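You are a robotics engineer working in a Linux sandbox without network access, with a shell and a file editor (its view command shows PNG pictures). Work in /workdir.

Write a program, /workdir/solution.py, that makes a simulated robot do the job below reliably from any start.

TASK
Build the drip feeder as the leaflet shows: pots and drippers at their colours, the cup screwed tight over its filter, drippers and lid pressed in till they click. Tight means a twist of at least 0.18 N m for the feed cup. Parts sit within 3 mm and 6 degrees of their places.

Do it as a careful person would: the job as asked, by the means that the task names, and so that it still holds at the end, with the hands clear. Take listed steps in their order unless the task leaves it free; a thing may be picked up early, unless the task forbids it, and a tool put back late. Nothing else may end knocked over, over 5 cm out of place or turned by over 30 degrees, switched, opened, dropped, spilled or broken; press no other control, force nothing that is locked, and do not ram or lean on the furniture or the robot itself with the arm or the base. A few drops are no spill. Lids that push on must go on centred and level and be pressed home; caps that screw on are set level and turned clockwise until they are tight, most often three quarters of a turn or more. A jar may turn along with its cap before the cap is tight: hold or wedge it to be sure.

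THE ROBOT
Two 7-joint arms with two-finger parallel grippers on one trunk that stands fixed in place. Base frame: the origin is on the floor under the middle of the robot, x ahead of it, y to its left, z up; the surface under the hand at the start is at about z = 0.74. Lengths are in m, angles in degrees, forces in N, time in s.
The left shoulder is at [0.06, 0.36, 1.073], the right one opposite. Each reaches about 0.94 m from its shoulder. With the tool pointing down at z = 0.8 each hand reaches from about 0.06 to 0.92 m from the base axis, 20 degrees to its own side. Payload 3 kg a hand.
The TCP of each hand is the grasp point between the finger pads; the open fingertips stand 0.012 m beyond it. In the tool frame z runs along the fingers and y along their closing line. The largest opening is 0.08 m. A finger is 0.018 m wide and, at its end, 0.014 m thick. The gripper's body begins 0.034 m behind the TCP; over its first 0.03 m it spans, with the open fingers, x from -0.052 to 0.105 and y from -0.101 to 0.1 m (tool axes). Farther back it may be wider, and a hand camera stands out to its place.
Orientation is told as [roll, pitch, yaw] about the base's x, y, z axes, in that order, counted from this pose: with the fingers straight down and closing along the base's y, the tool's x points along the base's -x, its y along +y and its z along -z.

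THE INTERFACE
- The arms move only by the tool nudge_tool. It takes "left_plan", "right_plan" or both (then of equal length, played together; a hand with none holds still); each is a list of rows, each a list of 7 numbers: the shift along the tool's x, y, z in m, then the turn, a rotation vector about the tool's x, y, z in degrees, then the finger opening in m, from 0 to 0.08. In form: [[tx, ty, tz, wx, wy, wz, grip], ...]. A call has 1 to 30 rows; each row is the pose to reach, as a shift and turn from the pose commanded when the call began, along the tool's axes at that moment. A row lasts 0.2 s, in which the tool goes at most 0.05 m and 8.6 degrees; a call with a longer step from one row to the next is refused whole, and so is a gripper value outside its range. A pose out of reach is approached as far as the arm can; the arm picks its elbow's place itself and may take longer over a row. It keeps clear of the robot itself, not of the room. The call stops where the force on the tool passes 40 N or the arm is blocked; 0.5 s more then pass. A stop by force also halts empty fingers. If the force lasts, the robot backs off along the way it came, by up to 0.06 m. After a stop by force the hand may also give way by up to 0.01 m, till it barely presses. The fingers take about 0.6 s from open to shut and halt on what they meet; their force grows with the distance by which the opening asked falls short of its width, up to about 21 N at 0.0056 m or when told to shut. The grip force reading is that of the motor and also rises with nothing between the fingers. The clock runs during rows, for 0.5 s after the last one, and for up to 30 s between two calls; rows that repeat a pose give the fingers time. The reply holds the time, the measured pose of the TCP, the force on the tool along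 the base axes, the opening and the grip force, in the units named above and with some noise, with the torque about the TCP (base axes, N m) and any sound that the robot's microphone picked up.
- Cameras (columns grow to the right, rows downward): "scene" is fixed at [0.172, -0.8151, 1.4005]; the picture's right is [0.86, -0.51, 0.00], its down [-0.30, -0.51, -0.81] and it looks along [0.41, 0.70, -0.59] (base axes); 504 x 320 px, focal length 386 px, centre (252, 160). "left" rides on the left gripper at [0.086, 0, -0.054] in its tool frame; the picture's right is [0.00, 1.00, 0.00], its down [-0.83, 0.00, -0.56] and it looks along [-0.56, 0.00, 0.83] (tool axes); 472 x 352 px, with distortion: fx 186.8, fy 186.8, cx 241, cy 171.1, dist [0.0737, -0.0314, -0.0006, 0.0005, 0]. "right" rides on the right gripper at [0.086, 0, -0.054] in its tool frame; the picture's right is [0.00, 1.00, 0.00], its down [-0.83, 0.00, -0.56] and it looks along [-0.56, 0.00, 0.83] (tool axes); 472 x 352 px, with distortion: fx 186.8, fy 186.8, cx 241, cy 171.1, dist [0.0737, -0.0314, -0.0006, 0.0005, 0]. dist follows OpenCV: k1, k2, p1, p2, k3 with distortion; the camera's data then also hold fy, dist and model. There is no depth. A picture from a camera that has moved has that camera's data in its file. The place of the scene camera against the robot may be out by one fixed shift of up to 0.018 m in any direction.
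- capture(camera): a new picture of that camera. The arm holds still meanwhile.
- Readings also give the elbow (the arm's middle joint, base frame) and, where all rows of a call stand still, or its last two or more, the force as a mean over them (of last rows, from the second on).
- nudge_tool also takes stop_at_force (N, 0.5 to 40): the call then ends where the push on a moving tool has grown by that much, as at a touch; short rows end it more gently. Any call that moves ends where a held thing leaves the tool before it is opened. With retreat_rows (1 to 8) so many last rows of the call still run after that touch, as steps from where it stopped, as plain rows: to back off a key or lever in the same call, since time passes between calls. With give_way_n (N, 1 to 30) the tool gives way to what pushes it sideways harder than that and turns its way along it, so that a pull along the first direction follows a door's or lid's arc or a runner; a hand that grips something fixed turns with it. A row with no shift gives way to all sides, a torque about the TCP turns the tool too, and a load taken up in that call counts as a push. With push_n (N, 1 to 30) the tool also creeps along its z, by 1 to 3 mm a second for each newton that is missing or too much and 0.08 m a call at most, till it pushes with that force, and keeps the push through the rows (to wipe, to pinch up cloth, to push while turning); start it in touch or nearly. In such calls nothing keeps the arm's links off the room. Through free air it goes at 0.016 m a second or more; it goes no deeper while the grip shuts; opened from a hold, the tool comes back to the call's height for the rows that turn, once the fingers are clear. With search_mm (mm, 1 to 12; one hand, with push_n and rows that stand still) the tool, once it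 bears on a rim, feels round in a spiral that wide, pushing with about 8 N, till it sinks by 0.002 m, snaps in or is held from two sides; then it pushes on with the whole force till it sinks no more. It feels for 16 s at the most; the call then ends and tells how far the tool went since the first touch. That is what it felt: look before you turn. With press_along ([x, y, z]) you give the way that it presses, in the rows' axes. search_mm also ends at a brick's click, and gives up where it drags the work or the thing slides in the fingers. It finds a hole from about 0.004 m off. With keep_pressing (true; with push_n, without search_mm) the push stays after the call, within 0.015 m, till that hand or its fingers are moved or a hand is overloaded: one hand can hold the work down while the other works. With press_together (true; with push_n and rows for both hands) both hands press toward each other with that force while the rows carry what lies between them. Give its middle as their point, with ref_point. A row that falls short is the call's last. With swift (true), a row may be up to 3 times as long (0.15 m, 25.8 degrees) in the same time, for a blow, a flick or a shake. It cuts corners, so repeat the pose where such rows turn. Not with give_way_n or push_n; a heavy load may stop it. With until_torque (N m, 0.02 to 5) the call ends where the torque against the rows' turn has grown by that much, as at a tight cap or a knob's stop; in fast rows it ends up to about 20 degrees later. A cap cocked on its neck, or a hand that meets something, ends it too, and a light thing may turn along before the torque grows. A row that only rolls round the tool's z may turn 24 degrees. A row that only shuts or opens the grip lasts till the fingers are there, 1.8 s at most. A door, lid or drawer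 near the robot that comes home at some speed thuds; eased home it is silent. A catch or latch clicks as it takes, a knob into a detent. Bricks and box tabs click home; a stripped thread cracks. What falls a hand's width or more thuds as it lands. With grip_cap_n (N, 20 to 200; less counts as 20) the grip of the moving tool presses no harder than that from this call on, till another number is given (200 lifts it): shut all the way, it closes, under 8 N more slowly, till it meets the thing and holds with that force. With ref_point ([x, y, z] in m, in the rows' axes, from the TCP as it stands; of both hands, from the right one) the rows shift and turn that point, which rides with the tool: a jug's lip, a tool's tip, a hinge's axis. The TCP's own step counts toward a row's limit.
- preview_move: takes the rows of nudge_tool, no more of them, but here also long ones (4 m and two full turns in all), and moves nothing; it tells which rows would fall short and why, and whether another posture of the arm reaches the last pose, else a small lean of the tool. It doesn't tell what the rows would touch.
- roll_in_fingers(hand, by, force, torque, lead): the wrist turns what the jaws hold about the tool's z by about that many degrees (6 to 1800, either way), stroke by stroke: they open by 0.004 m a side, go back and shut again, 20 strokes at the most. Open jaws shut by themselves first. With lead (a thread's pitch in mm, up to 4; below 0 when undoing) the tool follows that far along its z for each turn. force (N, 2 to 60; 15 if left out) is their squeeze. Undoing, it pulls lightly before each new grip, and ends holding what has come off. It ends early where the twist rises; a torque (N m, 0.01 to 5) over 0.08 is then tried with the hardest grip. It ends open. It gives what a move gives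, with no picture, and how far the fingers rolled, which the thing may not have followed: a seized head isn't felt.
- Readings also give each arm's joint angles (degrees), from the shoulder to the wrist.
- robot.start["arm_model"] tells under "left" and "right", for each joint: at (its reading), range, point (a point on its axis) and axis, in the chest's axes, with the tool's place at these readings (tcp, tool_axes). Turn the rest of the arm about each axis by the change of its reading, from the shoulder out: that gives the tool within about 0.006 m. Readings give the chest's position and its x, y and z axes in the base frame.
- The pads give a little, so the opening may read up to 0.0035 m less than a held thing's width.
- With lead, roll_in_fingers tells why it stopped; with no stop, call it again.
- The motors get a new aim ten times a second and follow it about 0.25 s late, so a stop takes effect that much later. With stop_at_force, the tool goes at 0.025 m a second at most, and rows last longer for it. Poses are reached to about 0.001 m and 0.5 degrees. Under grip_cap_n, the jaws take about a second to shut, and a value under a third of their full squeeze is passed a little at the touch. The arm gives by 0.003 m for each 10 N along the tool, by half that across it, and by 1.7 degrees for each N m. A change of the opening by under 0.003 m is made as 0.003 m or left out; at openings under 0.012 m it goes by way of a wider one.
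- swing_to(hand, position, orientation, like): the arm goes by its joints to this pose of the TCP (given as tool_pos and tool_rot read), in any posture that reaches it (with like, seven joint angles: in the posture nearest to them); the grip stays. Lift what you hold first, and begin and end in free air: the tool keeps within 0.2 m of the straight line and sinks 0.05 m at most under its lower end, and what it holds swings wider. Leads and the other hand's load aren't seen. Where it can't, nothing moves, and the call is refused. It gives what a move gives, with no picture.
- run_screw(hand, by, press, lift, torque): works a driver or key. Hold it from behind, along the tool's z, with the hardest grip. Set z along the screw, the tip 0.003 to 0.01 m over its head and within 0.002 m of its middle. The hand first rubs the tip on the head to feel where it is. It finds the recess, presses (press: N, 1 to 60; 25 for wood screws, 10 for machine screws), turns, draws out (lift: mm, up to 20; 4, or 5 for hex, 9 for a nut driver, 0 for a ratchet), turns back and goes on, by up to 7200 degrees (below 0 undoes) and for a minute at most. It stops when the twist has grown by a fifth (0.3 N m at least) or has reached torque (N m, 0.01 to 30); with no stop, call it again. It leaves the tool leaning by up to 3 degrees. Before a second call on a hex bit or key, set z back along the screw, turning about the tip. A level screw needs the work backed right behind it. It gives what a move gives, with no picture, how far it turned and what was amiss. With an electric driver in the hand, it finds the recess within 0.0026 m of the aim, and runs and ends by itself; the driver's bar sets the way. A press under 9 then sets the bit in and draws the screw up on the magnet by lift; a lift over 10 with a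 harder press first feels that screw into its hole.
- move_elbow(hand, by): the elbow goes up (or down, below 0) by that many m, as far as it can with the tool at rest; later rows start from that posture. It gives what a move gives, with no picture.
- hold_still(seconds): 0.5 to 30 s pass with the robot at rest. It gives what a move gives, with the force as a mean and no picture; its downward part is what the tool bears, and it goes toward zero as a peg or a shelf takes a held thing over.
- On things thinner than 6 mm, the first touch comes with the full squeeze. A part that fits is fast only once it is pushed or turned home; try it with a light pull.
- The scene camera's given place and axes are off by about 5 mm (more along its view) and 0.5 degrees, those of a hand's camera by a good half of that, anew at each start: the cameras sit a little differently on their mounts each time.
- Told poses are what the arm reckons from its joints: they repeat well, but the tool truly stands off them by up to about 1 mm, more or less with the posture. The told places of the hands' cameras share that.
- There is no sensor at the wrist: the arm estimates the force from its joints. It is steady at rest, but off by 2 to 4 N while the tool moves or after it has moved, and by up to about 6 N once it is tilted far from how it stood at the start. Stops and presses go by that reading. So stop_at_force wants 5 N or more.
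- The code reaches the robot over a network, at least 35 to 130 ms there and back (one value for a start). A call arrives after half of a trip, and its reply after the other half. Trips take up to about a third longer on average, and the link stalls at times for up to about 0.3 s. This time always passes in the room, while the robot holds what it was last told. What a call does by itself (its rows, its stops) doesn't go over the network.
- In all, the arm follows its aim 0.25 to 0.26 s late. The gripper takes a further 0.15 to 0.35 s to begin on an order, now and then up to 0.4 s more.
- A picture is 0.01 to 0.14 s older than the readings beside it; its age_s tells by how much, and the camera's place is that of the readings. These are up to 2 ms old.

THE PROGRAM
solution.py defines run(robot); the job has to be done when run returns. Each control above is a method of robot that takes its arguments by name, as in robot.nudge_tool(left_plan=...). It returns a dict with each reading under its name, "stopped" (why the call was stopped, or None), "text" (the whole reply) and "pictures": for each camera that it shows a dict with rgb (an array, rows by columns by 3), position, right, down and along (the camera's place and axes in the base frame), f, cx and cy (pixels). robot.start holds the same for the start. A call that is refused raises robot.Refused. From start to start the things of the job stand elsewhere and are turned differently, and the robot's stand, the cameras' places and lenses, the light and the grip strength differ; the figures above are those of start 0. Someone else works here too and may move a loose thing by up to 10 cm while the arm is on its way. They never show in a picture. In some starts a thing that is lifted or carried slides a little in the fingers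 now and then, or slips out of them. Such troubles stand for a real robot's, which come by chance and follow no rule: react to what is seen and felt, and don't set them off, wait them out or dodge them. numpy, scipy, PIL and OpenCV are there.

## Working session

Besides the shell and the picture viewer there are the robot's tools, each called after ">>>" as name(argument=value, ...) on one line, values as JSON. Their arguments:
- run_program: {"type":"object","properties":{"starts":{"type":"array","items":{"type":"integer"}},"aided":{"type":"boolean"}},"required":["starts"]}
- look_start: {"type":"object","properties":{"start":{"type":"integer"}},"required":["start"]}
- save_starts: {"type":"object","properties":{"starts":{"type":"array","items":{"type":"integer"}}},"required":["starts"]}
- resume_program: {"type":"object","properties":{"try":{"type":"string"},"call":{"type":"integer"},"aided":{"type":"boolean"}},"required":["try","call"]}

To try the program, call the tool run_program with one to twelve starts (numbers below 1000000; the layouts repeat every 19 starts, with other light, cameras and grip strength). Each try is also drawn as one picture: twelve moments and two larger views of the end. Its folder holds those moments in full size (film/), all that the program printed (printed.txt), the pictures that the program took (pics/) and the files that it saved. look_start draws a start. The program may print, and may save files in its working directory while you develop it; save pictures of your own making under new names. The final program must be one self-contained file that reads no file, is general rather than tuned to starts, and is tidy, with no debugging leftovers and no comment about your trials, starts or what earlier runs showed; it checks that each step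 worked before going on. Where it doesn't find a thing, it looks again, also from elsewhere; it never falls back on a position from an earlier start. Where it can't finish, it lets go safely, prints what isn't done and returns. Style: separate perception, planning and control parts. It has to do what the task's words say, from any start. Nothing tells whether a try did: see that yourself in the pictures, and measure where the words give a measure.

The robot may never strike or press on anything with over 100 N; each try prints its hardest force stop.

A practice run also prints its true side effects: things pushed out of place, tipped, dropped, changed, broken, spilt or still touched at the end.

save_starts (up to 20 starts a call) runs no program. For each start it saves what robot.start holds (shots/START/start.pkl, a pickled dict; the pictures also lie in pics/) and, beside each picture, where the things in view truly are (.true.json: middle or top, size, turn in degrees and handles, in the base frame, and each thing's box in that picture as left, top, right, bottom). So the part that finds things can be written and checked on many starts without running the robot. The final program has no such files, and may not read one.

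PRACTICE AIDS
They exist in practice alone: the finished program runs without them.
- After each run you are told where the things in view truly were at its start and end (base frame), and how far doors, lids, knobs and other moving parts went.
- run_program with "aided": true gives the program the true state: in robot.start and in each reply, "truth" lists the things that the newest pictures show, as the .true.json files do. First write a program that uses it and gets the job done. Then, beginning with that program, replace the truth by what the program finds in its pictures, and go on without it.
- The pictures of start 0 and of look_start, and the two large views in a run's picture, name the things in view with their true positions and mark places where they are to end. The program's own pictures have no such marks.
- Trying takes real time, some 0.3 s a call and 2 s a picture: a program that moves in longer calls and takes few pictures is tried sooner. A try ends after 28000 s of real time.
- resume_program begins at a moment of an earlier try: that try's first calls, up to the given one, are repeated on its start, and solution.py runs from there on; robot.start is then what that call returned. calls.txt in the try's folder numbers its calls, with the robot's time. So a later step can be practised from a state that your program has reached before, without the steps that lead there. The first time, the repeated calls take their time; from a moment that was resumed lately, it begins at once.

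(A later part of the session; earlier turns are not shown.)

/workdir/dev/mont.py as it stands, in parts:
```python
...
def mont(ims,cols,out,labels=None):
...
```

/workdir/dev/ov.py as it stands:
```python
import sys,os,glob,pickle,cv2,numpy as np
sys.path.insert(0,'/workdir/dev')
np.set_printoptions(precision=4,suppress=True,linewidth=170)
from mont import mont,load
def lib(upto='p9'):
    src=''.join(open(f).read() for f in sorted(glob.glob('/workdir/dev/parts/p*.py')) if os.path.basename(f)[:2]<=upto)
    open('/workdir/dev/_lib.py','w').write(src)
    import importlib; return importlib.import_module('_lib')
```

>>> run_program(starts=[38,40,42,43,44,46,47,49,51,52,53,54], aided=true)

```text
start 38: the program ran to its end; ended at 825 s after 553 calls; force stops 0; side effects: none; picture: runs/019_start38/film.png
truly, at the start (base frame, m): red seedling pot middle [0.517, -0.384, 0.787], turned 25.0 degrees; green seedling pot middle [0.58, 0.111, 0.787], turned -153.0 degrees; yellow seedling pot middle [0.562, 0.278, 0.765], turned -143.0 degrees; blue feed rail middle [0.753, -0.15, 0.766], turned -90.0 degrees; feed filter middle [0.632, 0.204, 0.764], turned -119.0 degrees; red dripper middle [0.657, 0.118, 0.757], turned -177.0 degrees; green dripper middle [0.494, -0.455, 0.748], turned -144.0 degrees; yellow dripper middle [0.614, -0.342, 0.757], turned 127.0 degrees; feed cup middle [0.675, -0.473, 0.794], turned 149.0 degrees; orange cup lid middle [0.764, 0.103, 0.763], turned 28.0 degrees; feeder stand middle [0.607, -0.15, 0.807], turned -90.0 degrees; feeder leaflet middle [0.929, 0.14, 0.873], turned -89.0 degrees; feeder board middle [0.66, -0.15, 0.756], turned -90.0 degrees
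truly, at the end (base frame, m): red seedling pot middle [0.583, -0.065, 0.795], turned -35.0 degrees; green seedling pot middle [0.582, -0.15, 0.795], turned -136.0 degrees; yellow seedling pot middle [0.582, -0.235, 0.795], turned -176.0 degrees; blue feed rail middle [0.631, -0.15, 0.87], turned -90.0 degrees; red dripper middle [0.598, -0.065, 0.87], turned -57.0 degrees; green dripper middle [0.598, -0.15, 0.87], turned -128.0 degrees; yellow dripper middle [0.598, -0.235, 0.87], turned -169.0 degrees; feed cup middle [0.657, -0.15, 0.92], turned -8.0 degrees; orange cup lid middle [0.656, -0.15, 0.972], turned -63.0 degrees
green dripper: the rail is not seen where it was
green dripper: the rail is not seen where it was
lid: the cup is not seen where it was

start 40: the program ran to its end; ended at 938 s after 559 calls; force stops 0; side effects: none; picture: runs/019_start40/film.png
truly, at the start (base frame, m): red seedling pot middle [0.543, -0.245, 0.766], turned -116.0 degrees; green seedling pot middle [0.66, 0.22, 0.787], turned -90.0 degrees; yellow seedling pot middle [0.549, 0.327, 0.765], turned 88.0 degrees; blue feed rail middle [0.853, 0.0, 0.766], turned -90.0 degrees; feed filter middle [0.776, 0.306, 0.764], turned 38.0 degrees; red dripper middle [0.762, 0.237, 0.757], turned 13.0 degrees; green dripper middle [0.593, -0.317, 0.748], turned -141.0 degrees; yellow dripper middle [0.706, -0.205, 0.757], turned 115.0 degrees; feed cup middle [0.768, -0.307, 0.794], turned 59.0 degrees; orange cup lid middle [0.863, 0.215, 0.763], turned 150.0 degrees
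truly, at the end (base frame, m): red seedling pot middle [0.682, 0.085, 0.795], turned 28.0 degrees; green seedling pot middle [0.681, 0.0, 0.795], turned -31.0 degrees; yellow seedling pot middle [0.683, -0.085, 0.795], turned -102.0 degrees; blue feed rail middle [0.73, 0.0, 0.87], turned -90.0 degrees; red dripper middle [0.697, 0.085, 0.87], turned 171.0 degrees; green dripper middle [0.697, 0.0, 0.87], turned -59.0 degrees; yellow dripper middle [0.697, -0.085, 0.87], turned 34.0 degrees; feed cup middle [0.756, 0.0, 0.92], turned 126.0 degrees; orange cup lid middle [0.755, 0.0, 0.972], turned 75.0 degrees

start 42: the program ran to its end; ended at 516 s after 339 calls; force stops 0; side effects: none; picture: runs/019_start42/film.png
truly, at the start (base frame, m): red seedling pot middle [0.527, -0.231, 0.778], turned -111.0 degrees; green seedling pot middle [0.593, 0.185, 0.778], turned 86.0 degrees; yellow seedling pot middle [0.721, 0.327, 0.778], turned -89.0 degrees; blue feed rail middle [0.903, -0.1, 0.766], turned -90.0 degrees; feed filter middle [0.822, 0.286, 0.755], turned 17.0 degrees; red dripper middle [0.814, 0.12, 0.757], turned 12.0 degrees; green dripper middle [0.71, -0.43, 0.757], turned 88.0 degrees; yellow dripper middle [0.808, -0.336, 0.757], turned 135.0 degrees; feed cup middle [0.791, -0.411, 0.794], turned -105.0 degrees; orange cup lid middle [0.872, 0.178, 0.763], turned -96.0 degrees
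truly, at the end (base frame, m): red seedling pot middle [0.733, -0.016, 0.795], turned -95.0 degrees; green seedling pot middle [0.733, -0.1, 0.795], turned -21.0 degrees; yellow seedling pot middle [0.733, -0.185, 0.795], turned 51.0 degrees; blue feed rail middle [0.781, -0.1, 0.87], turned -90.0 degrees; feed filter middle [0.822, 0.286, 0.755], turned 17.0 degrees; red dripper middle [0.748, -0.015, 0.87], turned -4.0 degrees; green dripper middle [0.748, -0.1, 0.871], turned 17.0 degrees; yellow dripper middle [0.808, -0.336, 0.757], turned 135.0 degrees; feed cup middle [0.791, -0.411, 0.794], turned -105.0 degrees; orange cup lid middle [0.872, 0.178, 0.763], turned -96.0 degrees
green dripper: there is no room for the hand
green dripper: there is no room for the hand
green dripper: there is no room for the hand
green dripper: there is no room for the hand
green dripper: there is no room for the hand
green dripper: there is no room for the hand
green dripper: there is no room for the hand
green dripper: there is no room for the hand
green dripper: there is no room for the hand
green dripper: there is no room for the hand
green dripper: there is no room for the hand
green dripper: there is no room for the hand
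green dripper: there is no room for the hand
the green dripper could not be fitted; not done: green dripper, yellow dripper, filter, cup, lid

start 43: the program ran to its end; ended at 838 s after 528 calls; force stops 0; side effects: none; picture: runs/019_start43/film.png
truly, at the start (base frame, m): red seedling pot middle [0.664, -0.295, 0.787], turned 171.0 degrees; green seedling pot middle [0.66, 0.17, 0.787], turned -90.0 degrees; yellow seedling pot middle [0.681, 0.266, 0.787], turned 174.0 degrees; blue feed rail middle [0.853, -0.212, 0.766], turned -91.0 degrees; feed filter middle [0.809, 0.231, 0.764], turned 12.0 degrees; red dripper middle [0.807, 0.169, 0.757], turned 116.0 degrees; green dripper middle [0.654, -0.434, 0.748], turned 114.0 degrees; yellow dripper middle [0.74, -0.27, 0.773], turned -90.0 degrees; feed cup middle [0.783, -0.451, 0.785], turned -29.0 degrees; orange cup lid middle [0.848, 0.07, 0.763], turned -161.0 degrees; feeder stand middle [0.707, -0.05, 0.807], turned -90.0 degrees
truly, at the end (base frame, m): red seedling pot middle [0.682, 0.035, 0.795], turned 81.0 degrees; green seedling pot middle [0.683, -0.05, 0.795], turned -136.0 degrees; yellow seedling pot middle [0.683, -0.135, 0.795], turned -115.0 degrees; blue feed rail middle [0.731, -0.05, 0.87], turned -90.0 degrees; red dripper middle [0.698, 0.035, 0.87], turned -39.0 degrees; green dripper middle [0.698, -0.05, 0.87], turned -4.0 degrees; yellow dripper middle [0.698, -0.135, 0.87], turned -76.0 degrees; feed cup middle [0.757, -0.05, 0.92], turned 17.0 degrees; orange cup lid middle [0.756, -0.05, 0.972], turned -120.0 degrees

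start 44: the program ran to its end; ended at 944 s after 582 calls; force stops 0; side effects: none; picture: runs/019_start44/film.png
truly, at the start (base frame, m): red seedling pot middle [0.613, -0.168, 0.787], turned 89.0 degrees; green seedling pot middle [0.615, 0.266, 0.787], turned -113.0 degrees; yellow seedling pot middle [0.537, 0.401, 0.765], turned 87.0 degrees; blue feed rail middle [0.853, 0.05, 0.766], turned -90.0 degrees; feed filter middle [0.732, 0.408, 0.764], turned -25.0 degrees; red dripper middle [0.775, 0.25, 0.757], turned -73.0 degrees; green dripper middle [0.586, -0.279, 0.764], turned -88.0 degrees; yellow dripper middle [0.717, -0.188, 0.757], turned -107.0 degrees; feed cup middle [0.783, -0.264, 0.794], turned 145.0 degrees; orange cup lid middle [0.834, 0.318, 0.763], turned -85.0 degrees; feeder stand middle [0.706, 0.05, 0.807], turned -90.0 degrees; feeder board middle [0.76, 0.05, 0.756], turned -90.0 degrees; muslin middle [0.697, -0.543, 0.757], its own corners [[0.803, -0.479, 0.741], [0.762, -0.585, 0.741], [0.724, -0.685, 0.761], [0.55, -0.472, 0.741]], 38% lying open
truly, at the end (base frame, m): red seedling pot middle [0.682, 0.137, 0.795], turned 31.0 degrees; green seedling pot middle [0.682, 0.052, 0.795], turned -145.0 degrees; yellow seedling pot middle [0.682, -0.033, 0.795], turned -79.0 degrees; blue feed rail middle [0.731, 0.051, 0.87], turned -90.0 degrees; red dripper middle [0.698, 0.136, 0.87], turned -19.0 degrees; green dripper middle [0.698, 0.051, 0.87], turned 101.0 degrees; yellow dripper middle [0.698, -0.034, 0.87], turned 16.0 degrees; feed cup middle [0.757, 0.051, 0.92], turned -48.0 degrees; orange cup lid middle [0.756, 0.051, 0.972], turned -128.0 degrees

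start 46: the program ran to its end; ended at 409 s after 277 calls; force stops 0; side effects: drip dripper green is still touched; picture: runs/019_start46/film.png
truly, at the start (base frame, m): red seedling pot middle [0.598, -0.32, 0.787], turned 38.0 degrees; green seedling pot middle [0.525, 0.119, 0.787], turned 18.0 degrees; yellow seedling pot middle [0.488, 0.235, 0.778], turned -22.0 degrees; blue feed rail middle [0.753, -0.1, 0.766], turned -90.0 degrees; feed filter middle [0.64, 0.2, 0.764], turned -90.0 degrees; red dripper middle [0.64, 0.12, 0.773], turned -90.0 degrees; green dripper middle [0.573, -0.38, 0.757], turned 44.0 degrees; yellow dripper middle [0.682, -0.304, 0.757], turned 51.0 degrees; feed cup middle [0.672, -0.417, 0.794], turned 79.0 degrees; orange cup lid middle [0.708, 0.153, 0.763], turned 109.0 degrees; feeder stand middle [0.607, -0.1, 0.807], turned -90.0 degrees; feeder board middle [0.66, -0.1, 0.756], turned -90.0 degrees; muslin middle [0.597, -0.693, 0.757], its own corners [[0.703, -0.629, 0.741], [0.662, -0.735, 0.741], [0.624, -0.835, 0.761], [0.45, -0.622, 0.741]], 38% lying open
truly, at the end (base frame, m): red seedling pot middle [0.583, -0.015, 0.795], turned 23.0 degrees; green seedling pot middle [0.583, -0.1, 0.795], turned -104.0 degrees; yellow seedling pot middle [0.583, -0.185, 0.795], turned -64.0 degrees; blue feed rail middle [0.631, -0.1, 0.87], turned -90.0 degrees; feed filter middle [0.64, 0.2, 0.764], turned -90.0 degrees; red dripper middle [0.598, -0.015, 0.87], turned -90.0 degrees; green dripper middle [0.356, -0.537, 1.061], turned -180.0 degrees; yellow dripper middle [0.682, -0.304, 0.757], turned 51.0 degrees; feed cup middle [0.672, -0.417, 0.794], turned 79.0 degrees; orange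 cup lid middle [0.708, 0.153, 0.763], turned 109.0 degrees; muslin middle [0.597, -0.693, 0.757], its own corners [[0.703, -0.629, 0.741], [0.662, -0.735, 0.741], [0.624, -0.835, 0.761], [0.45, -0.622, 0.741]], 38% lying open
green pot: it slipped out of the fingers
green dripper: no clear way was found for the arm
green dripper: there is no room for the hand
green dripper: no clear way was found for the arm
green dripper: no clear way was found for the arm
green dripper: no clear way was found for the arm
green dripper: no clear way was found for the arm
green dripper: no clear way was found for the arm
green dripper: no clear way was found for the arm
green dripper: no clear way was found for the arm
green dripper: no clear way was found for the arm
green dripper: no clear way was found for the arm
green dripper: no clear way was found for the arm
green dripper: no clear way was found for the arm
green dripper: no clear way was found for the arm
the green dripper could not be fitted; not done: green dripper, yellow dripper, filter, cup, lid

start 47: the program ran to its end; ended at 525 s after 297 calls; force stops 0; side effects: none; picture: runs/019_start47/film.png
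truly, at the start (base frame, m): red seedling pot middle [0.413, -0.215, 0.778], turned 89.0 degrees; green seedling pot middle [0.56, 0.12, 0.787], turned -90.0 degrees; yellow seedling pot middle [0.601, 0.295, 0.778], turned 65.0 degrees; blue feed rail middle [0.753, -0.1, 0.766], turned -90.0 degrees; feed filter middle [0.645, 0.189, 0.764], turned 25.0 degrees; red dripper middle [0.63, 0.102, 0.757], turned -120.0 degrees; green dripper middle [0.551, -0.463, 0.753], turned 43.0 degrees; yellow dripper middle [0.64, -0.32, 0.773], turned -90.0 degrees; feed cup middle [0.644, -0.516, 0.785], turned 95.0 degrees; orange cup lid middle [0.727, 0.151, 0.763], turned -117.0 degrees; feeder stand middle [0.607, -0.1, 0.807], turned -90.0 degrees; feeder board middle [0.66, -0.1, 0.756], turned -90.0 degrees
truly, at the end (base frame, m): red seedling pot middle [0.583, -0.014, 0.795], turned 166.0 degrees; green seedling pot middle [0.583, -0.1, 0.795], turned 167.0 degrees; yellow seedling pot middle [0.583, -0.185, 0.795], turned -4.0 degrees; blue feed rail middle [0.631, -0.1, 0.87], turned -90.0 degrees; feed filter middle [0.645, 0.189, 0.764], turned 25.0 degrees; red dripper middle [0.63, 0.102, 0.757], turned -120.0 degrees; green dripper middle [0.552, -0.463, 0.753], turned 44.0 degrees; yellow dripper middle [0.64, -0.32, 0.773], turned -90.0 degrees; feed cup middle [0.644, -0.516, 0.785], turned 95.0 degrees; orange cup lid middle [0.727, 0.151, 0.763], turned -117.0 degrees; muslin middle [0.597, -0.693, 0.757], its own corners [[0.703, -0.629, 0.741], [0.662, -0.735, 0.741], [0.624, -0.835, 0.761], [0.45, -0.622, 0.741]], 38% lying open
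red dripper: no grasp was found for it
red dripper: no grasp was found for it
red dripper: no grasp was found for it
red dripper: no grasp was found for it
red dripper: no grasp was found for it
red dripper: no grasp was found for it
red dripper: no grasp was found for it
red dripper: no grasp was found for it
red dripper: no grasp was found for it
red dripper: no grasp was found for it
red dripper: no grasp was found for it
red dripper: no grasp was found for it
red dripper: no grasp was found for it
red dripper: no grasp was found for it
the red dripper could not be fitted; not done: red dripper, green dripper, yellow dripper, filter, cup, lid

start 49: the program ran to its end; ended at 418 s after 306 calls; force stops 0; side effects: none; picture: runs/019_start49/film.png
truly, at the start (base frame, m): red seedling pot middle [0.45, -0.344, 0.765], turned -100.0 degrees; green seedling pot middle [0.56, 0.12, 0.787], turned -90.0 degrees; yellow seedling pot middle [0.436, 0.218, 0.765], turned -77.0 degrees; blue feed rail middle [0.791, -0.229, 0.766], turned -112.0 degrees; feed filter middle [0.628, 0.238, 0.764], turned 83.0 degrees; red dripper middle [0.622, 0.144, 0.757], turned 123.0 degrees; green dripper middle [0.459, -0.427, 0.748], turned 62.0 degrees; yellow dripper middle [0.629, -0.338, 0.77], turned 92.0 degrees; feed cup middle [0.672, -0.493, 0.785], turned -150.0 degrees; orange cup lid middle [0.704, 0.145, 0.763], turned -172.0 degrees; feeder stand middle [0.607, -0.1, 0.807], turned -90.0 degrees; feeder board middle [0.66, -0.1, 0.756], turned -90.0 degrees
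truly, at the end (base frame, m): red seedling pot middle [0.583, -0.015, 0.795], turned 79.0 degrees; green seedling pot middle [0.583, -0.099, 0.795], turned -29.0 degrees; yellow seedling pot middle [0.582, -0.186, 0.795], turned 109.0 degrees; blue feed rail middle [0.631, -0.1, 0.87], turned -90.0 degrees; feed filter middle [0.628, 0.238, 0.764], turned 83.0 degrees; red dripper middle [0.382, -0.252, 0.748], turned -47.0 degrees; green dripper middle [0.459, -0.427, 0.748], turned 62.0 degrees; yellow dripper middle [0.629, -0.338, 0.77], turned 92.0 degrees; feed cup middle [0.672, -0.493, 0.785], turned -150.0 degrees; orange cup lid middle [0.704, 0.145, 0.763], turned -172.0 degrees; muslin middle [0.597, -0.693, 0.757], its own corners [[0.703, -0.629, 0.741], [0.662, -0.735, 0.741], [0.624, -0.835, 0.761], [0.45, -0.622, 0.741]], 38% lying open
green pot: it is no longer where it was
red dripper: the rail is not seen where it was
red dripper: the rail is not seen where it was
red dripper: the rail is not seen where it was
red dripper: the rail is not seen where it was
red dripper: swing_to was refused: it found no way there; nothing moved
red dripper: swing_to was refused: it found no way there; nothing moved
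red dripper: swing_to was refused: it found no way there; nothing moved
red dripper: swing_to was refused: it found no way there; nothing moved
red dripper: swing_to was refused: it found no way there; nothing moved
red dripper: swing_to was refused: it found no way there; nothing moved
red dripper: swing_to was refused: it found no way there; nothing moved
red dripper: swing_to was refused: it found no way there; nothing moved
the red dripper could not be fitted; not done: red dripper, green dripper, yellow dripper, filter, cup, lid

start 51: the program ran to its end; ended at 943 s after 581 calls; force stops 0; side effects: none; picture: runs/019_start51/film.png
truly, at the start (base frame, m): red seedling pot middle [0.549, -0.234, 0.765], turned -83.0 degrees; green seedling pot middle [0.502, 0.246, 0.778], turned -176.0 degrees; yellow seedling pot middle [0.679, 0.292, 0.787], turned -177.0 degrees; blue feed rail middle [0.853, 0.0, 0.766], turned -90.0 degrees; feed filter middle [0.761, 0.382, 0.755], turned -14.0 degrees; red dripper middle [0.74, 0.22, 0.773], turned -90.0 degrees; green dripper middle [0.659, -0.359, 0.754], turned -25.0 degrees; yellow dripper middle [0.712, -0.238, 0.757], turned -169.0 degrees; feed cup middle [0.783, -0.306, 0.794], turned -26.0 degrees; orange cup lid middle [0.82, 0.23, 0.763], turned -90.0 degrees; feeder stand middle [0.706, 0.0, 0.807], turned -90.0 degrees; feeder board middle [0.76, 0.0, 0.756], turned -90.0 degrees; muslin middle [0.697, -0.593, 0.757], its own corners [[0.803, -0.529, 0.741], [0.762, -0.635, 0.741], [0.724, -0.735, 0.761], [0.55, -0.522, 0.741]], 38% lying open
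truly, at the end (base frame, m): red seedling pot middle [0.685, 0.082, 0.795], turned 169.0 degrees; green seedling pot middle [0.685, -0.002, 0.795], turned -116.0 degrees; yellow seedling pot middle [0.684, -0.088, 0.795], turned -109.0 degrees; blue feed rail middle [0.733, -0.003, 0.87], turned -90.0 degrees; red dripper middle [0.701, 0.083, 0.87], turned -102.0 degrees; green dripper middle [0.7, -0.002, 0.87], turned -56.0 degrees; yellow dripper middle [0.7, -0.087, 0.87], turned -4.0 degrees; feed cup middle [0.759, -0.003, 0.92], turned 54.0 degrees; orange cup lid middle [0.758, -0.003, 0.972], turned -165.0 degrees
yellow pot: it slipped out of the fingers
rail: there is no room for the hand

start 52: the program ran to its end; ended at 824 s after 532 calls; force stops 0; side effects: none; picture: runs/019_start52/film.png
truly, at the start (base frame, m): red seedling pot middle [0.575, -0.336, 0.787], turned -91.0 degrees; green seedling pot middle [0.514, 0.113, 0.778], turned -47.0 degrees; yellow seedling pot middle [0.633, 0.222, 0.787], turned -40.0 degrees; blue feed rail middle [0.803, -0.1, 0.766], turned -90.0 degrees; feed filter middle [0.714, 0.213, 0.764], turned 75.0 degrees; red dripper middle [0.691, 0.159, 0.757], turned 76.0 degrees; green dripper middle [0.529, -0.447, 0.748], turned 65.0 degrees; yellow dripper middle [0.68, -0.298, 0.77], turned 72.0 degrees; feed cup middle [0.689, -0.563, 0.769], turned -177.0 degrees; orange cup lid middle [0.807, 0.134, 0.763], turned -62.0 degrees; feeder stand middle [0.657, -0.1, 0.807], turned -90.0 degrees; feeder board middle [0.71, -0.1, 0.756], turned -90.0 degrees
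truly, at the end (base frame, m): red seedling pot middle [0.633, -0.015, 0.795], turned -154.0 degrees; green seedling pot middle [0.633, -0.1, 0.795], turned -34.0 degrees; yellow seedling pot middle [0.633, -0.186, 0.795], turned 164.0 degrees; blue feed rail middle [0.681, -0.1, 0.87], turned -90.0 degrees; red dripper middle [0.648, -0.015, 0.87], turned -44.0 degrees; green dripper middle [0.648, -0.1, 0.87], turned -90.0 degrees; yellow dripper middle [0.648, -0.185, 0.87], turned -32.0 degrees; feed cup middle [0.707, -0.1, 0.92], turned 146.0 degrees; orange cup lid middle [0.706, -0.1, 0.972], turned -134.0 degrees

start 53: the program ran to its end; ended at 378 s after 272 calls; force stops 0; side effects: none; picture: runs/019_start53/film.png
truly, at the start (base frame, m): red seedling pot middle [0.638, -0.303, 0.778], turned -46.0 degrees; green seedling pot middle [0.638, 0.074, 0.778], turned -137.0 degrees; yellow seedling pot middle [0.593, 0.159, 0.765], turned 91.0 degrees; blue feed rail middle [0.903, -0.15, 0.766], turned -90.0 degrees; feed filter middle [0.816, 0.171, 0.764], turned -50.0 degrees; red dripper middle [0.815, 0.111, 0.757], turned -93.0 degrees; green dripper middle [0.608, -0.447, 0.748], turned 76.0 degrees; yellow dripper middle [0.824, -0.358, 0.757], turned -155.0 degrees; feed cup middle [0.81, -0.431, 0.794], turned -37.0 degrees; orange cup lid middle [0.912, 0.114, 0.763], turned 85.0 degrees; feeder stand middle [0.757, -0.15, 0.807], turned -90.0 degrees
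truly, at the end (base frame, m): red seedling pot middle [0.732, -0.066, 0.795], turned -108.0 degrees; green seedling pot middle [0.731, -0.15, 0.795], turned -139.0 degrees; yellow seedling pot middle [0.732, -0.236, 0.795], turned -56.0 degrees; blue feed rail middle [0.781, -0.15, 0.87], turned -90.0 degrees; feed filter middle [0.816, 0.171, 0.764], turned -50.0 degrees; red dripper middle [0.747, -0.065, 0.871], turned 21.0 degrees; green dripper middle [0.608, -0.447, 0.748], turned 76.0 degrees; yellow dripper middle [0.824, -0.358, 0.757], turned -155.0 degrees; feed cup middle [0.81, -0.431, 0.794], turned -37.0 degrees; orange cup lid middle [0.912, 0.114, 0.763], turned 85.0 degrees
green pot: it slipped out of the fingers
yellow pot: it slipped out of the fingers
red dripper: there is no room for the hand
red dripper: there is no room for the hand
red dripper: there is no room for the hand
red dripper: there is no room for the hand
red dripper: there is no room for the hand
red dripper: there is no room for the hand
red dripper: there is no room for the hand
red dripper: there is no room for the hand
red dripper: there is no room for the hand
red dripper: there is no room for the hand
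red dripper: there is no room for the hand
red dripper: there is no room for the hand
red dripper: there is no room for the hand
red dripper: there is no room for the hand
the red dripper could not be fitted; not done: red dripper, green dripper, yellow dripper, filter, cup, lid

start 54: the program ran to its end; ended at 609 s after 396 calls; force stops 0; side effects: none; picture: runs/019_start54/film.png
truly, at the start (base frame, m): red seedling pot middle [0.561, -0.336, 0.778], turned -35.0 degrees; green seedling pot middle [0.543, 0.112, 0.765], turned 129.0 degrees; yellow seedling pot middle [0.56, 0.262, 0.778], turned 109.0 degrees; blue feed rail middle [0.853, -0.1, 0.766], turned -90.0 degrees; feed filter middle [0.763, 0.314, 0.755], turned 141.0 degrees; red dripper middle [0.74, 0.12, 0.773], turned -90.0 degrees; green dripper middle [0.7, -0.386, 0.757], turned -93.0 degrees; yellow dripper middle [0.76, -0.346, 0.757], turned 165.0 degrees; feed cup middle [0.774, -0.442, 0.794], turned 72.0 degrees; orange cup lid middle [0.824, 0.175, 0.763], turned 167.0 degrees; feeder stand middle [0.706, -0.1, 0.807], turned -90.0 degrees; feeder board middle [0.76, -0.1, 0.756], turned -90.0 degrees; feeder leaflet middle [1.031, 0.103, 0.873], turned -89.0 degrees
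truly, at the end (base frame, m): red seedling pot middle [0.682, -0.016, 0.795], turned -94.0 degrees; green seedling pot middle [0.681, -0.099, 0.795], turned 49.0 degrees; yellow seedling pot middle [0.682, -0.184, 0.795], turned -40.0 degrees; blue feed rail middle [0.731, -0.1, 0.87], turned -90.0 degrees; feed filter middle [0.763, 0.314, 0.755], turned 141.0 degrees; red dripper middle [0.698, -0.015, 0.87], turned -46.0 degrees; green dripper middle [0.698, -0.1, 0.87], turned 40.0 degrees; yellow dripper middle [0.698, -0.185, 0.871], turned 45.0 degrees; feed cup middle [0.774, -0.442, 0.794], turned 72.0 degrees; orange cup lid middle [0.824, 0.175, 0.763], turned 167.0 degrees
rail: there is no room for the hand
yellow dripper: there is no room for the hand
yellow dripper: there is no room for the hand
yellow dripper: there is no room for the hand
yellow dripper: there is no room for the hand
yellow dripper: there is no room for the hand
yellow dripper: there is no room for the hand
yellow dripper: there is no room for the hand
yellow dripper: there is no room for the hand
yellow dripper: there is no room for the hand
yellow dripper: there is no room for the hand
yellow dripper: there is no room for the hand
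yellow dripper: there is no room for the hand
yellow dripper: there is no room for the hand
the yellow dripper could not be fitted; not done: yellow dripper, filter, cup, lid
```

```bash
cd /workdir/runs; cat > ../dev/lg.sh <<'E'
#!/bin/bash
# lg.sh run pattern before after
grep -v "remeasure board\|slide miss" /workdir/runs/$1/log.txt | grep -m${5:-1} -B${3:-8} -A${4:-4} "$2" | cut -c1-170
E
chmod +x ../dev/lg.sh; for s in 42 53 54; do echo == $s; ../dev/lg.sh 019_start$s "dripper: there is no room" 9 0 | grep "PLAN\|nudge"; done; echo == 46; ../dev/lg.sh 019_start46 "no clear" 6 6; echo == 47;  ../dev/lg.sh 019_start47 "no grasp" 6 5; echo == 49; ../dev/lg.sh 019_start49 "rail is not seen" 6 34
```

```text
== 42
[302 456s] PLAN green dripper left c4.2 tilt37 lean40 w21/35 final=True 9.7s
[332 500s]     nudge 7.0 [0.7466, -0.0971, 0.9212] [-3.8, 0.6, 0.5] 0.0207 stopped in row 8 (left hand): TOUCH
== 53
[235 318s] PLAN red dripper left c6.0 tilt37 lean40 w21/27 final=True 8.4s
[264 360s]     nudge 7.0 [0.7467, -0.0609, 0.9138] [0.2, -1.4, 1.2] 0.0208 stopped in row 9 (left hand): TOUCH
[266 367s]     nudge 9.0 [0.7484, -0.0618, 0.8953] [-1.3, -1.3, 4.2] 0.0208 the left tool went since the first touch: [0.0017, -0.001, -0.0106] stopped in row 3 (left han
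== 54
[359 546s] PLAN yellow dripper left c4.2 tilt37 lean40 w21/35 final=True 5.9s
[389 592s]     nudge 7.0 [0.6945, -0.1809, 0.9149] [-1.4, -0.3, -0.3] 0.0206 stopped in row 9 (left hand): TOUCH
== 46
[251 359s]     nudge 28.0 [0.5952, -0.0163, 0.9064] [-7.7, 5.8, 24.0] 0.0 heard: snap
[257 366s]   seated red dripper True 0.78 0.08 [0.7,0.9,0.0] 0.1 ERR[-3.2,-1.0,-0.4] tilt 0.8/1
[257 366s] PRINT fitted the red dripper
[257 366s] PLAN green dripper right c11.4 tilt20 lean90 w13/27 final=False 10.1s
[266 383s]   settle green dripper 0.87 0.0 [0.9,1.0,-0.1] ERR[1.2,1.9,0.7] tilt 77.0/77
[269 386s]   settle green dripper 0.85 0.0 [0.1,0.2,0.7] ERR[1.3,2.0,1.4] tilt 77.0/77
[274 395s] PRINT green dripper: no clear way was found for the arm
[274 395s] PRINT green dripper: there is no room for the hand
[274 395s] PRINT green dripper: no clear way was found for the arm
[274 395s] PRINT green dripper: no clear way was found for the arm
[274 395s] PRINT green dripper: no clear way was found for the arm
[274 395s] PRINT green dripper: no clear way was found for the arm
[274 395s] PRINT green dripper: no clear way was found for the arm
== 47
[177 242s]     nudge 7.0 [0.6216, -0.0991, 0.8833] [1.9, -0.4, -2.7] 0.0149 stopped in row 6 (right hand): TOUCH
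[189 259s]   seated rail True 0.74 0.83 [0.8,0.3,-0.1] 0.2 ERR[-2.2,1.2,0.2] tilt 0.8/1
[189 259s] PRINT fitted the rail
[189 259s] PLAN red dripper NONE 11.3s
[189 259s] PLAN red dripper NONE 4.9s
[189 259s] PLAN red dripper NONE 3.6s
[189 259s] PRINT red dripper: no grasp was found for it
[198 282s]  search red dripper 0.83 [0.629,0.102,0.758] 77 ERR[-0.8,-0.5,0.8] tilt 77.0/77
[198 282s] PLAN red dripper NONE 3.9s
[198 282s] PLAN red dripper NONE 6.8s
[198 282s] PLAN red dripper NONE 8.0s
[198 282s] PRINT red dripper: no grasp was found for it
== 49
[208 277s]   settle red dripper 0.92 0.0 [-0.5,-0.6,0.2] ERR[-1.0,-1.0,0.6] tilt 77.0/77
[211 279s]   settle red dripper 0.87 0.0 [-0.2,-0.1,-0.3] ERR[-1.2,-1.0,0.3] tilt 77.0/77
[221 296s]   held red dripper shares [0.87,0.87] d [-0.1,0.2,0.3] [-0.1,0.1,0.0] ERR[1.3,-1.3,-2.3] tilt 0.8/2
[221 296s]   remeasure rail True 0.62 0.47 [1.4,0.2,-1.7] [-0.3,0.4,-0.1] ERR[1.7,0.3,-2.0] tilt 0.3/1
[224 299s]   held red dripper shares [0.86,0.88] d [-0.5,0.0,0.8] [0.0,-0.1,-0.0] ERR[1.1,-1.5,-2.2] tilt 0.5/2
[224 299s]   remeasure rail False 0.44 0.33 [-0.0,-0.3,-0.4] [-0.1,-0.0,0.1] ERR[1.7,0.3,-2.0] tilt 0.3/1
[224 299s] PRINT red dripper: the rail is not seen where it was
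[229 303s]   held red dripper shares [0.9,0.9] d [-0.2,-0.0,0.3] [0.0,-0.1,-0.0] ERR[0.9,-2.0,-2.0] tilt 0.3/2
[229 303s]   remeasure rail True 0.62 0.49 [-0.5,-1.0,-0.3] [-0.2,0.2,0.2] ERR[1.2,-0.5,-2.4] tilt 0.4/1
[232 305s]   held red dripper shares [0.82,0.64] d [-0.1,0.0,0.2] [-0.0,-0.1,-0.0] ERR[0.5,-2.0,-2.3] tilt 0.2/2
[232 305s]   remeasure rail False 0.44 0.33 [0.6,0.4,0.2] [-0.0,-0.2,0.0] ERR[1.2,-0.5,-2.4] tilt 0.4/1
[232 305s] PRINT red dripper: the rail is not seen where it was
[240 314s]   held red dripper shares [0.92,0.92] d [0.8,-0.0,-1.2] [0.0,0.4,-0.0] ERR[2.2,-1.0,-1.4] tilt 77.4/79
[248 324s]   settle red dripper 0.92 0.0 [2.9,-1.9,0.7] ERR[1.8,-0.2,0.6] tilt 77.0/77
[248 324s] PLAN red dripper left c4.6 tilt27 lean50 w21/35 final=True 4.8s
[252 331s]   settle red dripper 0.95 0.0 [-0.0,0.3,-0.1] ERR[1.7,0.1,0.5] tilt 77.0/77
[255 333s]   settle red dripper 0.87 0.0 [0.0,-0.3,0.2] ERR[1.7,-0.2,0.7] tilt 77.0/77
[267 350s]   held red dripper shares [0.8,0.81] d [-2.7,0.1,1.1] [-0.0,-0.4,0.0] ERR[1.3,-0.7,-2.4] tilt 0.7/1
[267 350s]   remeasure rail True 0.65 0.59 [0.1,0.8,0.2] [0.1,0.2,-0.1] ERR[1.4,0.2,-2.3] tilt 0.2/1
[270 352s]   held red dripper shares [0.73,0.51] d [-0.7,0.0,0.6] [-0.0,-0.2,0.1] ERR[0.9,-1.8,-2.4] tilt 0.1/1
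[270 352s]   remeasure rail False 0.42 0.32 [0.2,-0.3,-0.2] [-0.1,-0.2,0.2] ERR[1.4,0.2,-2.3] tilt 0.2/1
[270 352s] PRINT red dripper: the rail is not seen where it was
[276 358s]   held red dripper shares [0.85,0.85] d [-0.0,0.0,-0.0] [-0.0,-0.1,0.1] ERR[0.4,-1.6,-2.4] tilt 0.1/1
[276 358s]   remeasure rail True 0.69 0.65 [-0.0,-0.4,-0.2] [0.1,0.1,0.0] ERR[1.4,-0.3,-2.5] tilt 0.2/1
[279 361s]   held red dripper shares [0.77,0.77] d [-0.1,-0.0,0.1] [-0.0,-0.1,0.0] ERR[0.1,-1.7,-2.1] tilt 0.2/1
[279 361s]   remeasure rail False 0.44 0.31 [2.0,-0.0,0.1] [0.0,0.5,0.7] ERR[1.4,-0.3,-2.5] tilt 0.2/1
[279 361s] PRINT red dripper: the rail is not seen where it was
[287 370s]   held red dripper shares [0.89,0.91] d [0.9,-0.1,-1.2] [0.1,0.4,-0.1] ERR[2.7,0.9,-1.4] tilt 77.7/79
[295 380s]   settle red dripper 0.93 0.0 [2.7,-0.4,0.9] ERR[1.9,0.6,0.5] tilt 77.0/77
[295 380s] PLAN red dripper left c4.4 tilt37 lean40 w21/35 final=True 7.3s
[296 380s] PRINT red dripper: swing_to was refused: it found no way there; nothing moved
[296 380s] PLAN red dripper left c4.4 tilt37 lean40 w21/35 final=True 13.3s
[297 380s] PRINT red dripper: swing_to was refused: it found no way there; nothing moved
[297 380s] PLAN red dripper left c4.4 tilt37 lean40 w21/35 final=True 12.1s
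[298 380s] PRINT red dripper: swing_to was refused: it found no way there; nothing moved
[298 380s] PLAN red dripper left c4.4 tilt37 lean40 w21/35 final=True 5.5s
[299 380s] PRINT red dripper: swing_to was refused: it found no way there; nothing moved
[299 380s] PLAN red dripper left c4.4 tilt37 lean40 w21/35 final=True 4.8s
[300 380s] PRINT red dripper: swing_to was refused: it found no way there; nothing moved
[300 380s] PLAN red dripper left c4.4 tilt37 lean40 w21/35 final=True 9.1s
[301 380s] PRINT red dripper: swing_to was refused: it found no way there; nothing moved
```

```bash
cd /workdir/dev; export OMP_NUM_THREADS=1 OPENBLAS_NUM_THREADS=1; ../dev/lg.sh 019_start38 "is not seen where" 1 0 3; python3 - <<'E'
from rp import *
import os
fs=[('019_start49','223_base'),('019_start49','269_base')]
for l in open('/workdir/runs/019_start38/log.txt'):
    if 'remeasure' in l and 'False' in l and 'board' not in l: fs.append(('019_start38',f"{int(l[1:].split()[0])-1:03d}_base"))
ims=[cv2.imread(f'/workdir/runs/{a}/fit_{b}.jpg')[:640,:,::-1] for a,b in fs]
mont([ims[0],ims[1],ims[2],ims[-1]],2,'/workdir/view/m.png',[str(f) for f in (fs[0],fs[1],fs[2],fs[-1])])
E
```

```text
[267 369s]   remeasure rail False 0.39 0.32 [-0.1,0.2,-0.1] [-0.0,0.5,-0.0] ERR[0.7,-1.1,0.2] tilt 0.7/1
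[267 369s] PRINT green dripper: the rail is not seen where it was
--
[276 377s]   remeasure rail False 0.39 0.35 [-0.4,-0.2,0.1] [0.0,0.7,-0.1] ERR[1.2,-1.1,0.6] tilt 0.6/1
[276 377s] PRINT green dripper: the rail is not seen where it was
--
[508 768s]   remeasure cup False 0.45 0.18 [0.4,-0.1,0.4] [-0.4,0.3,-0.0] ERR[-1.4,2.4,0.2] tilt 1.0/1
[508 768s] PRINT lid: the cup is not seen where it was
```

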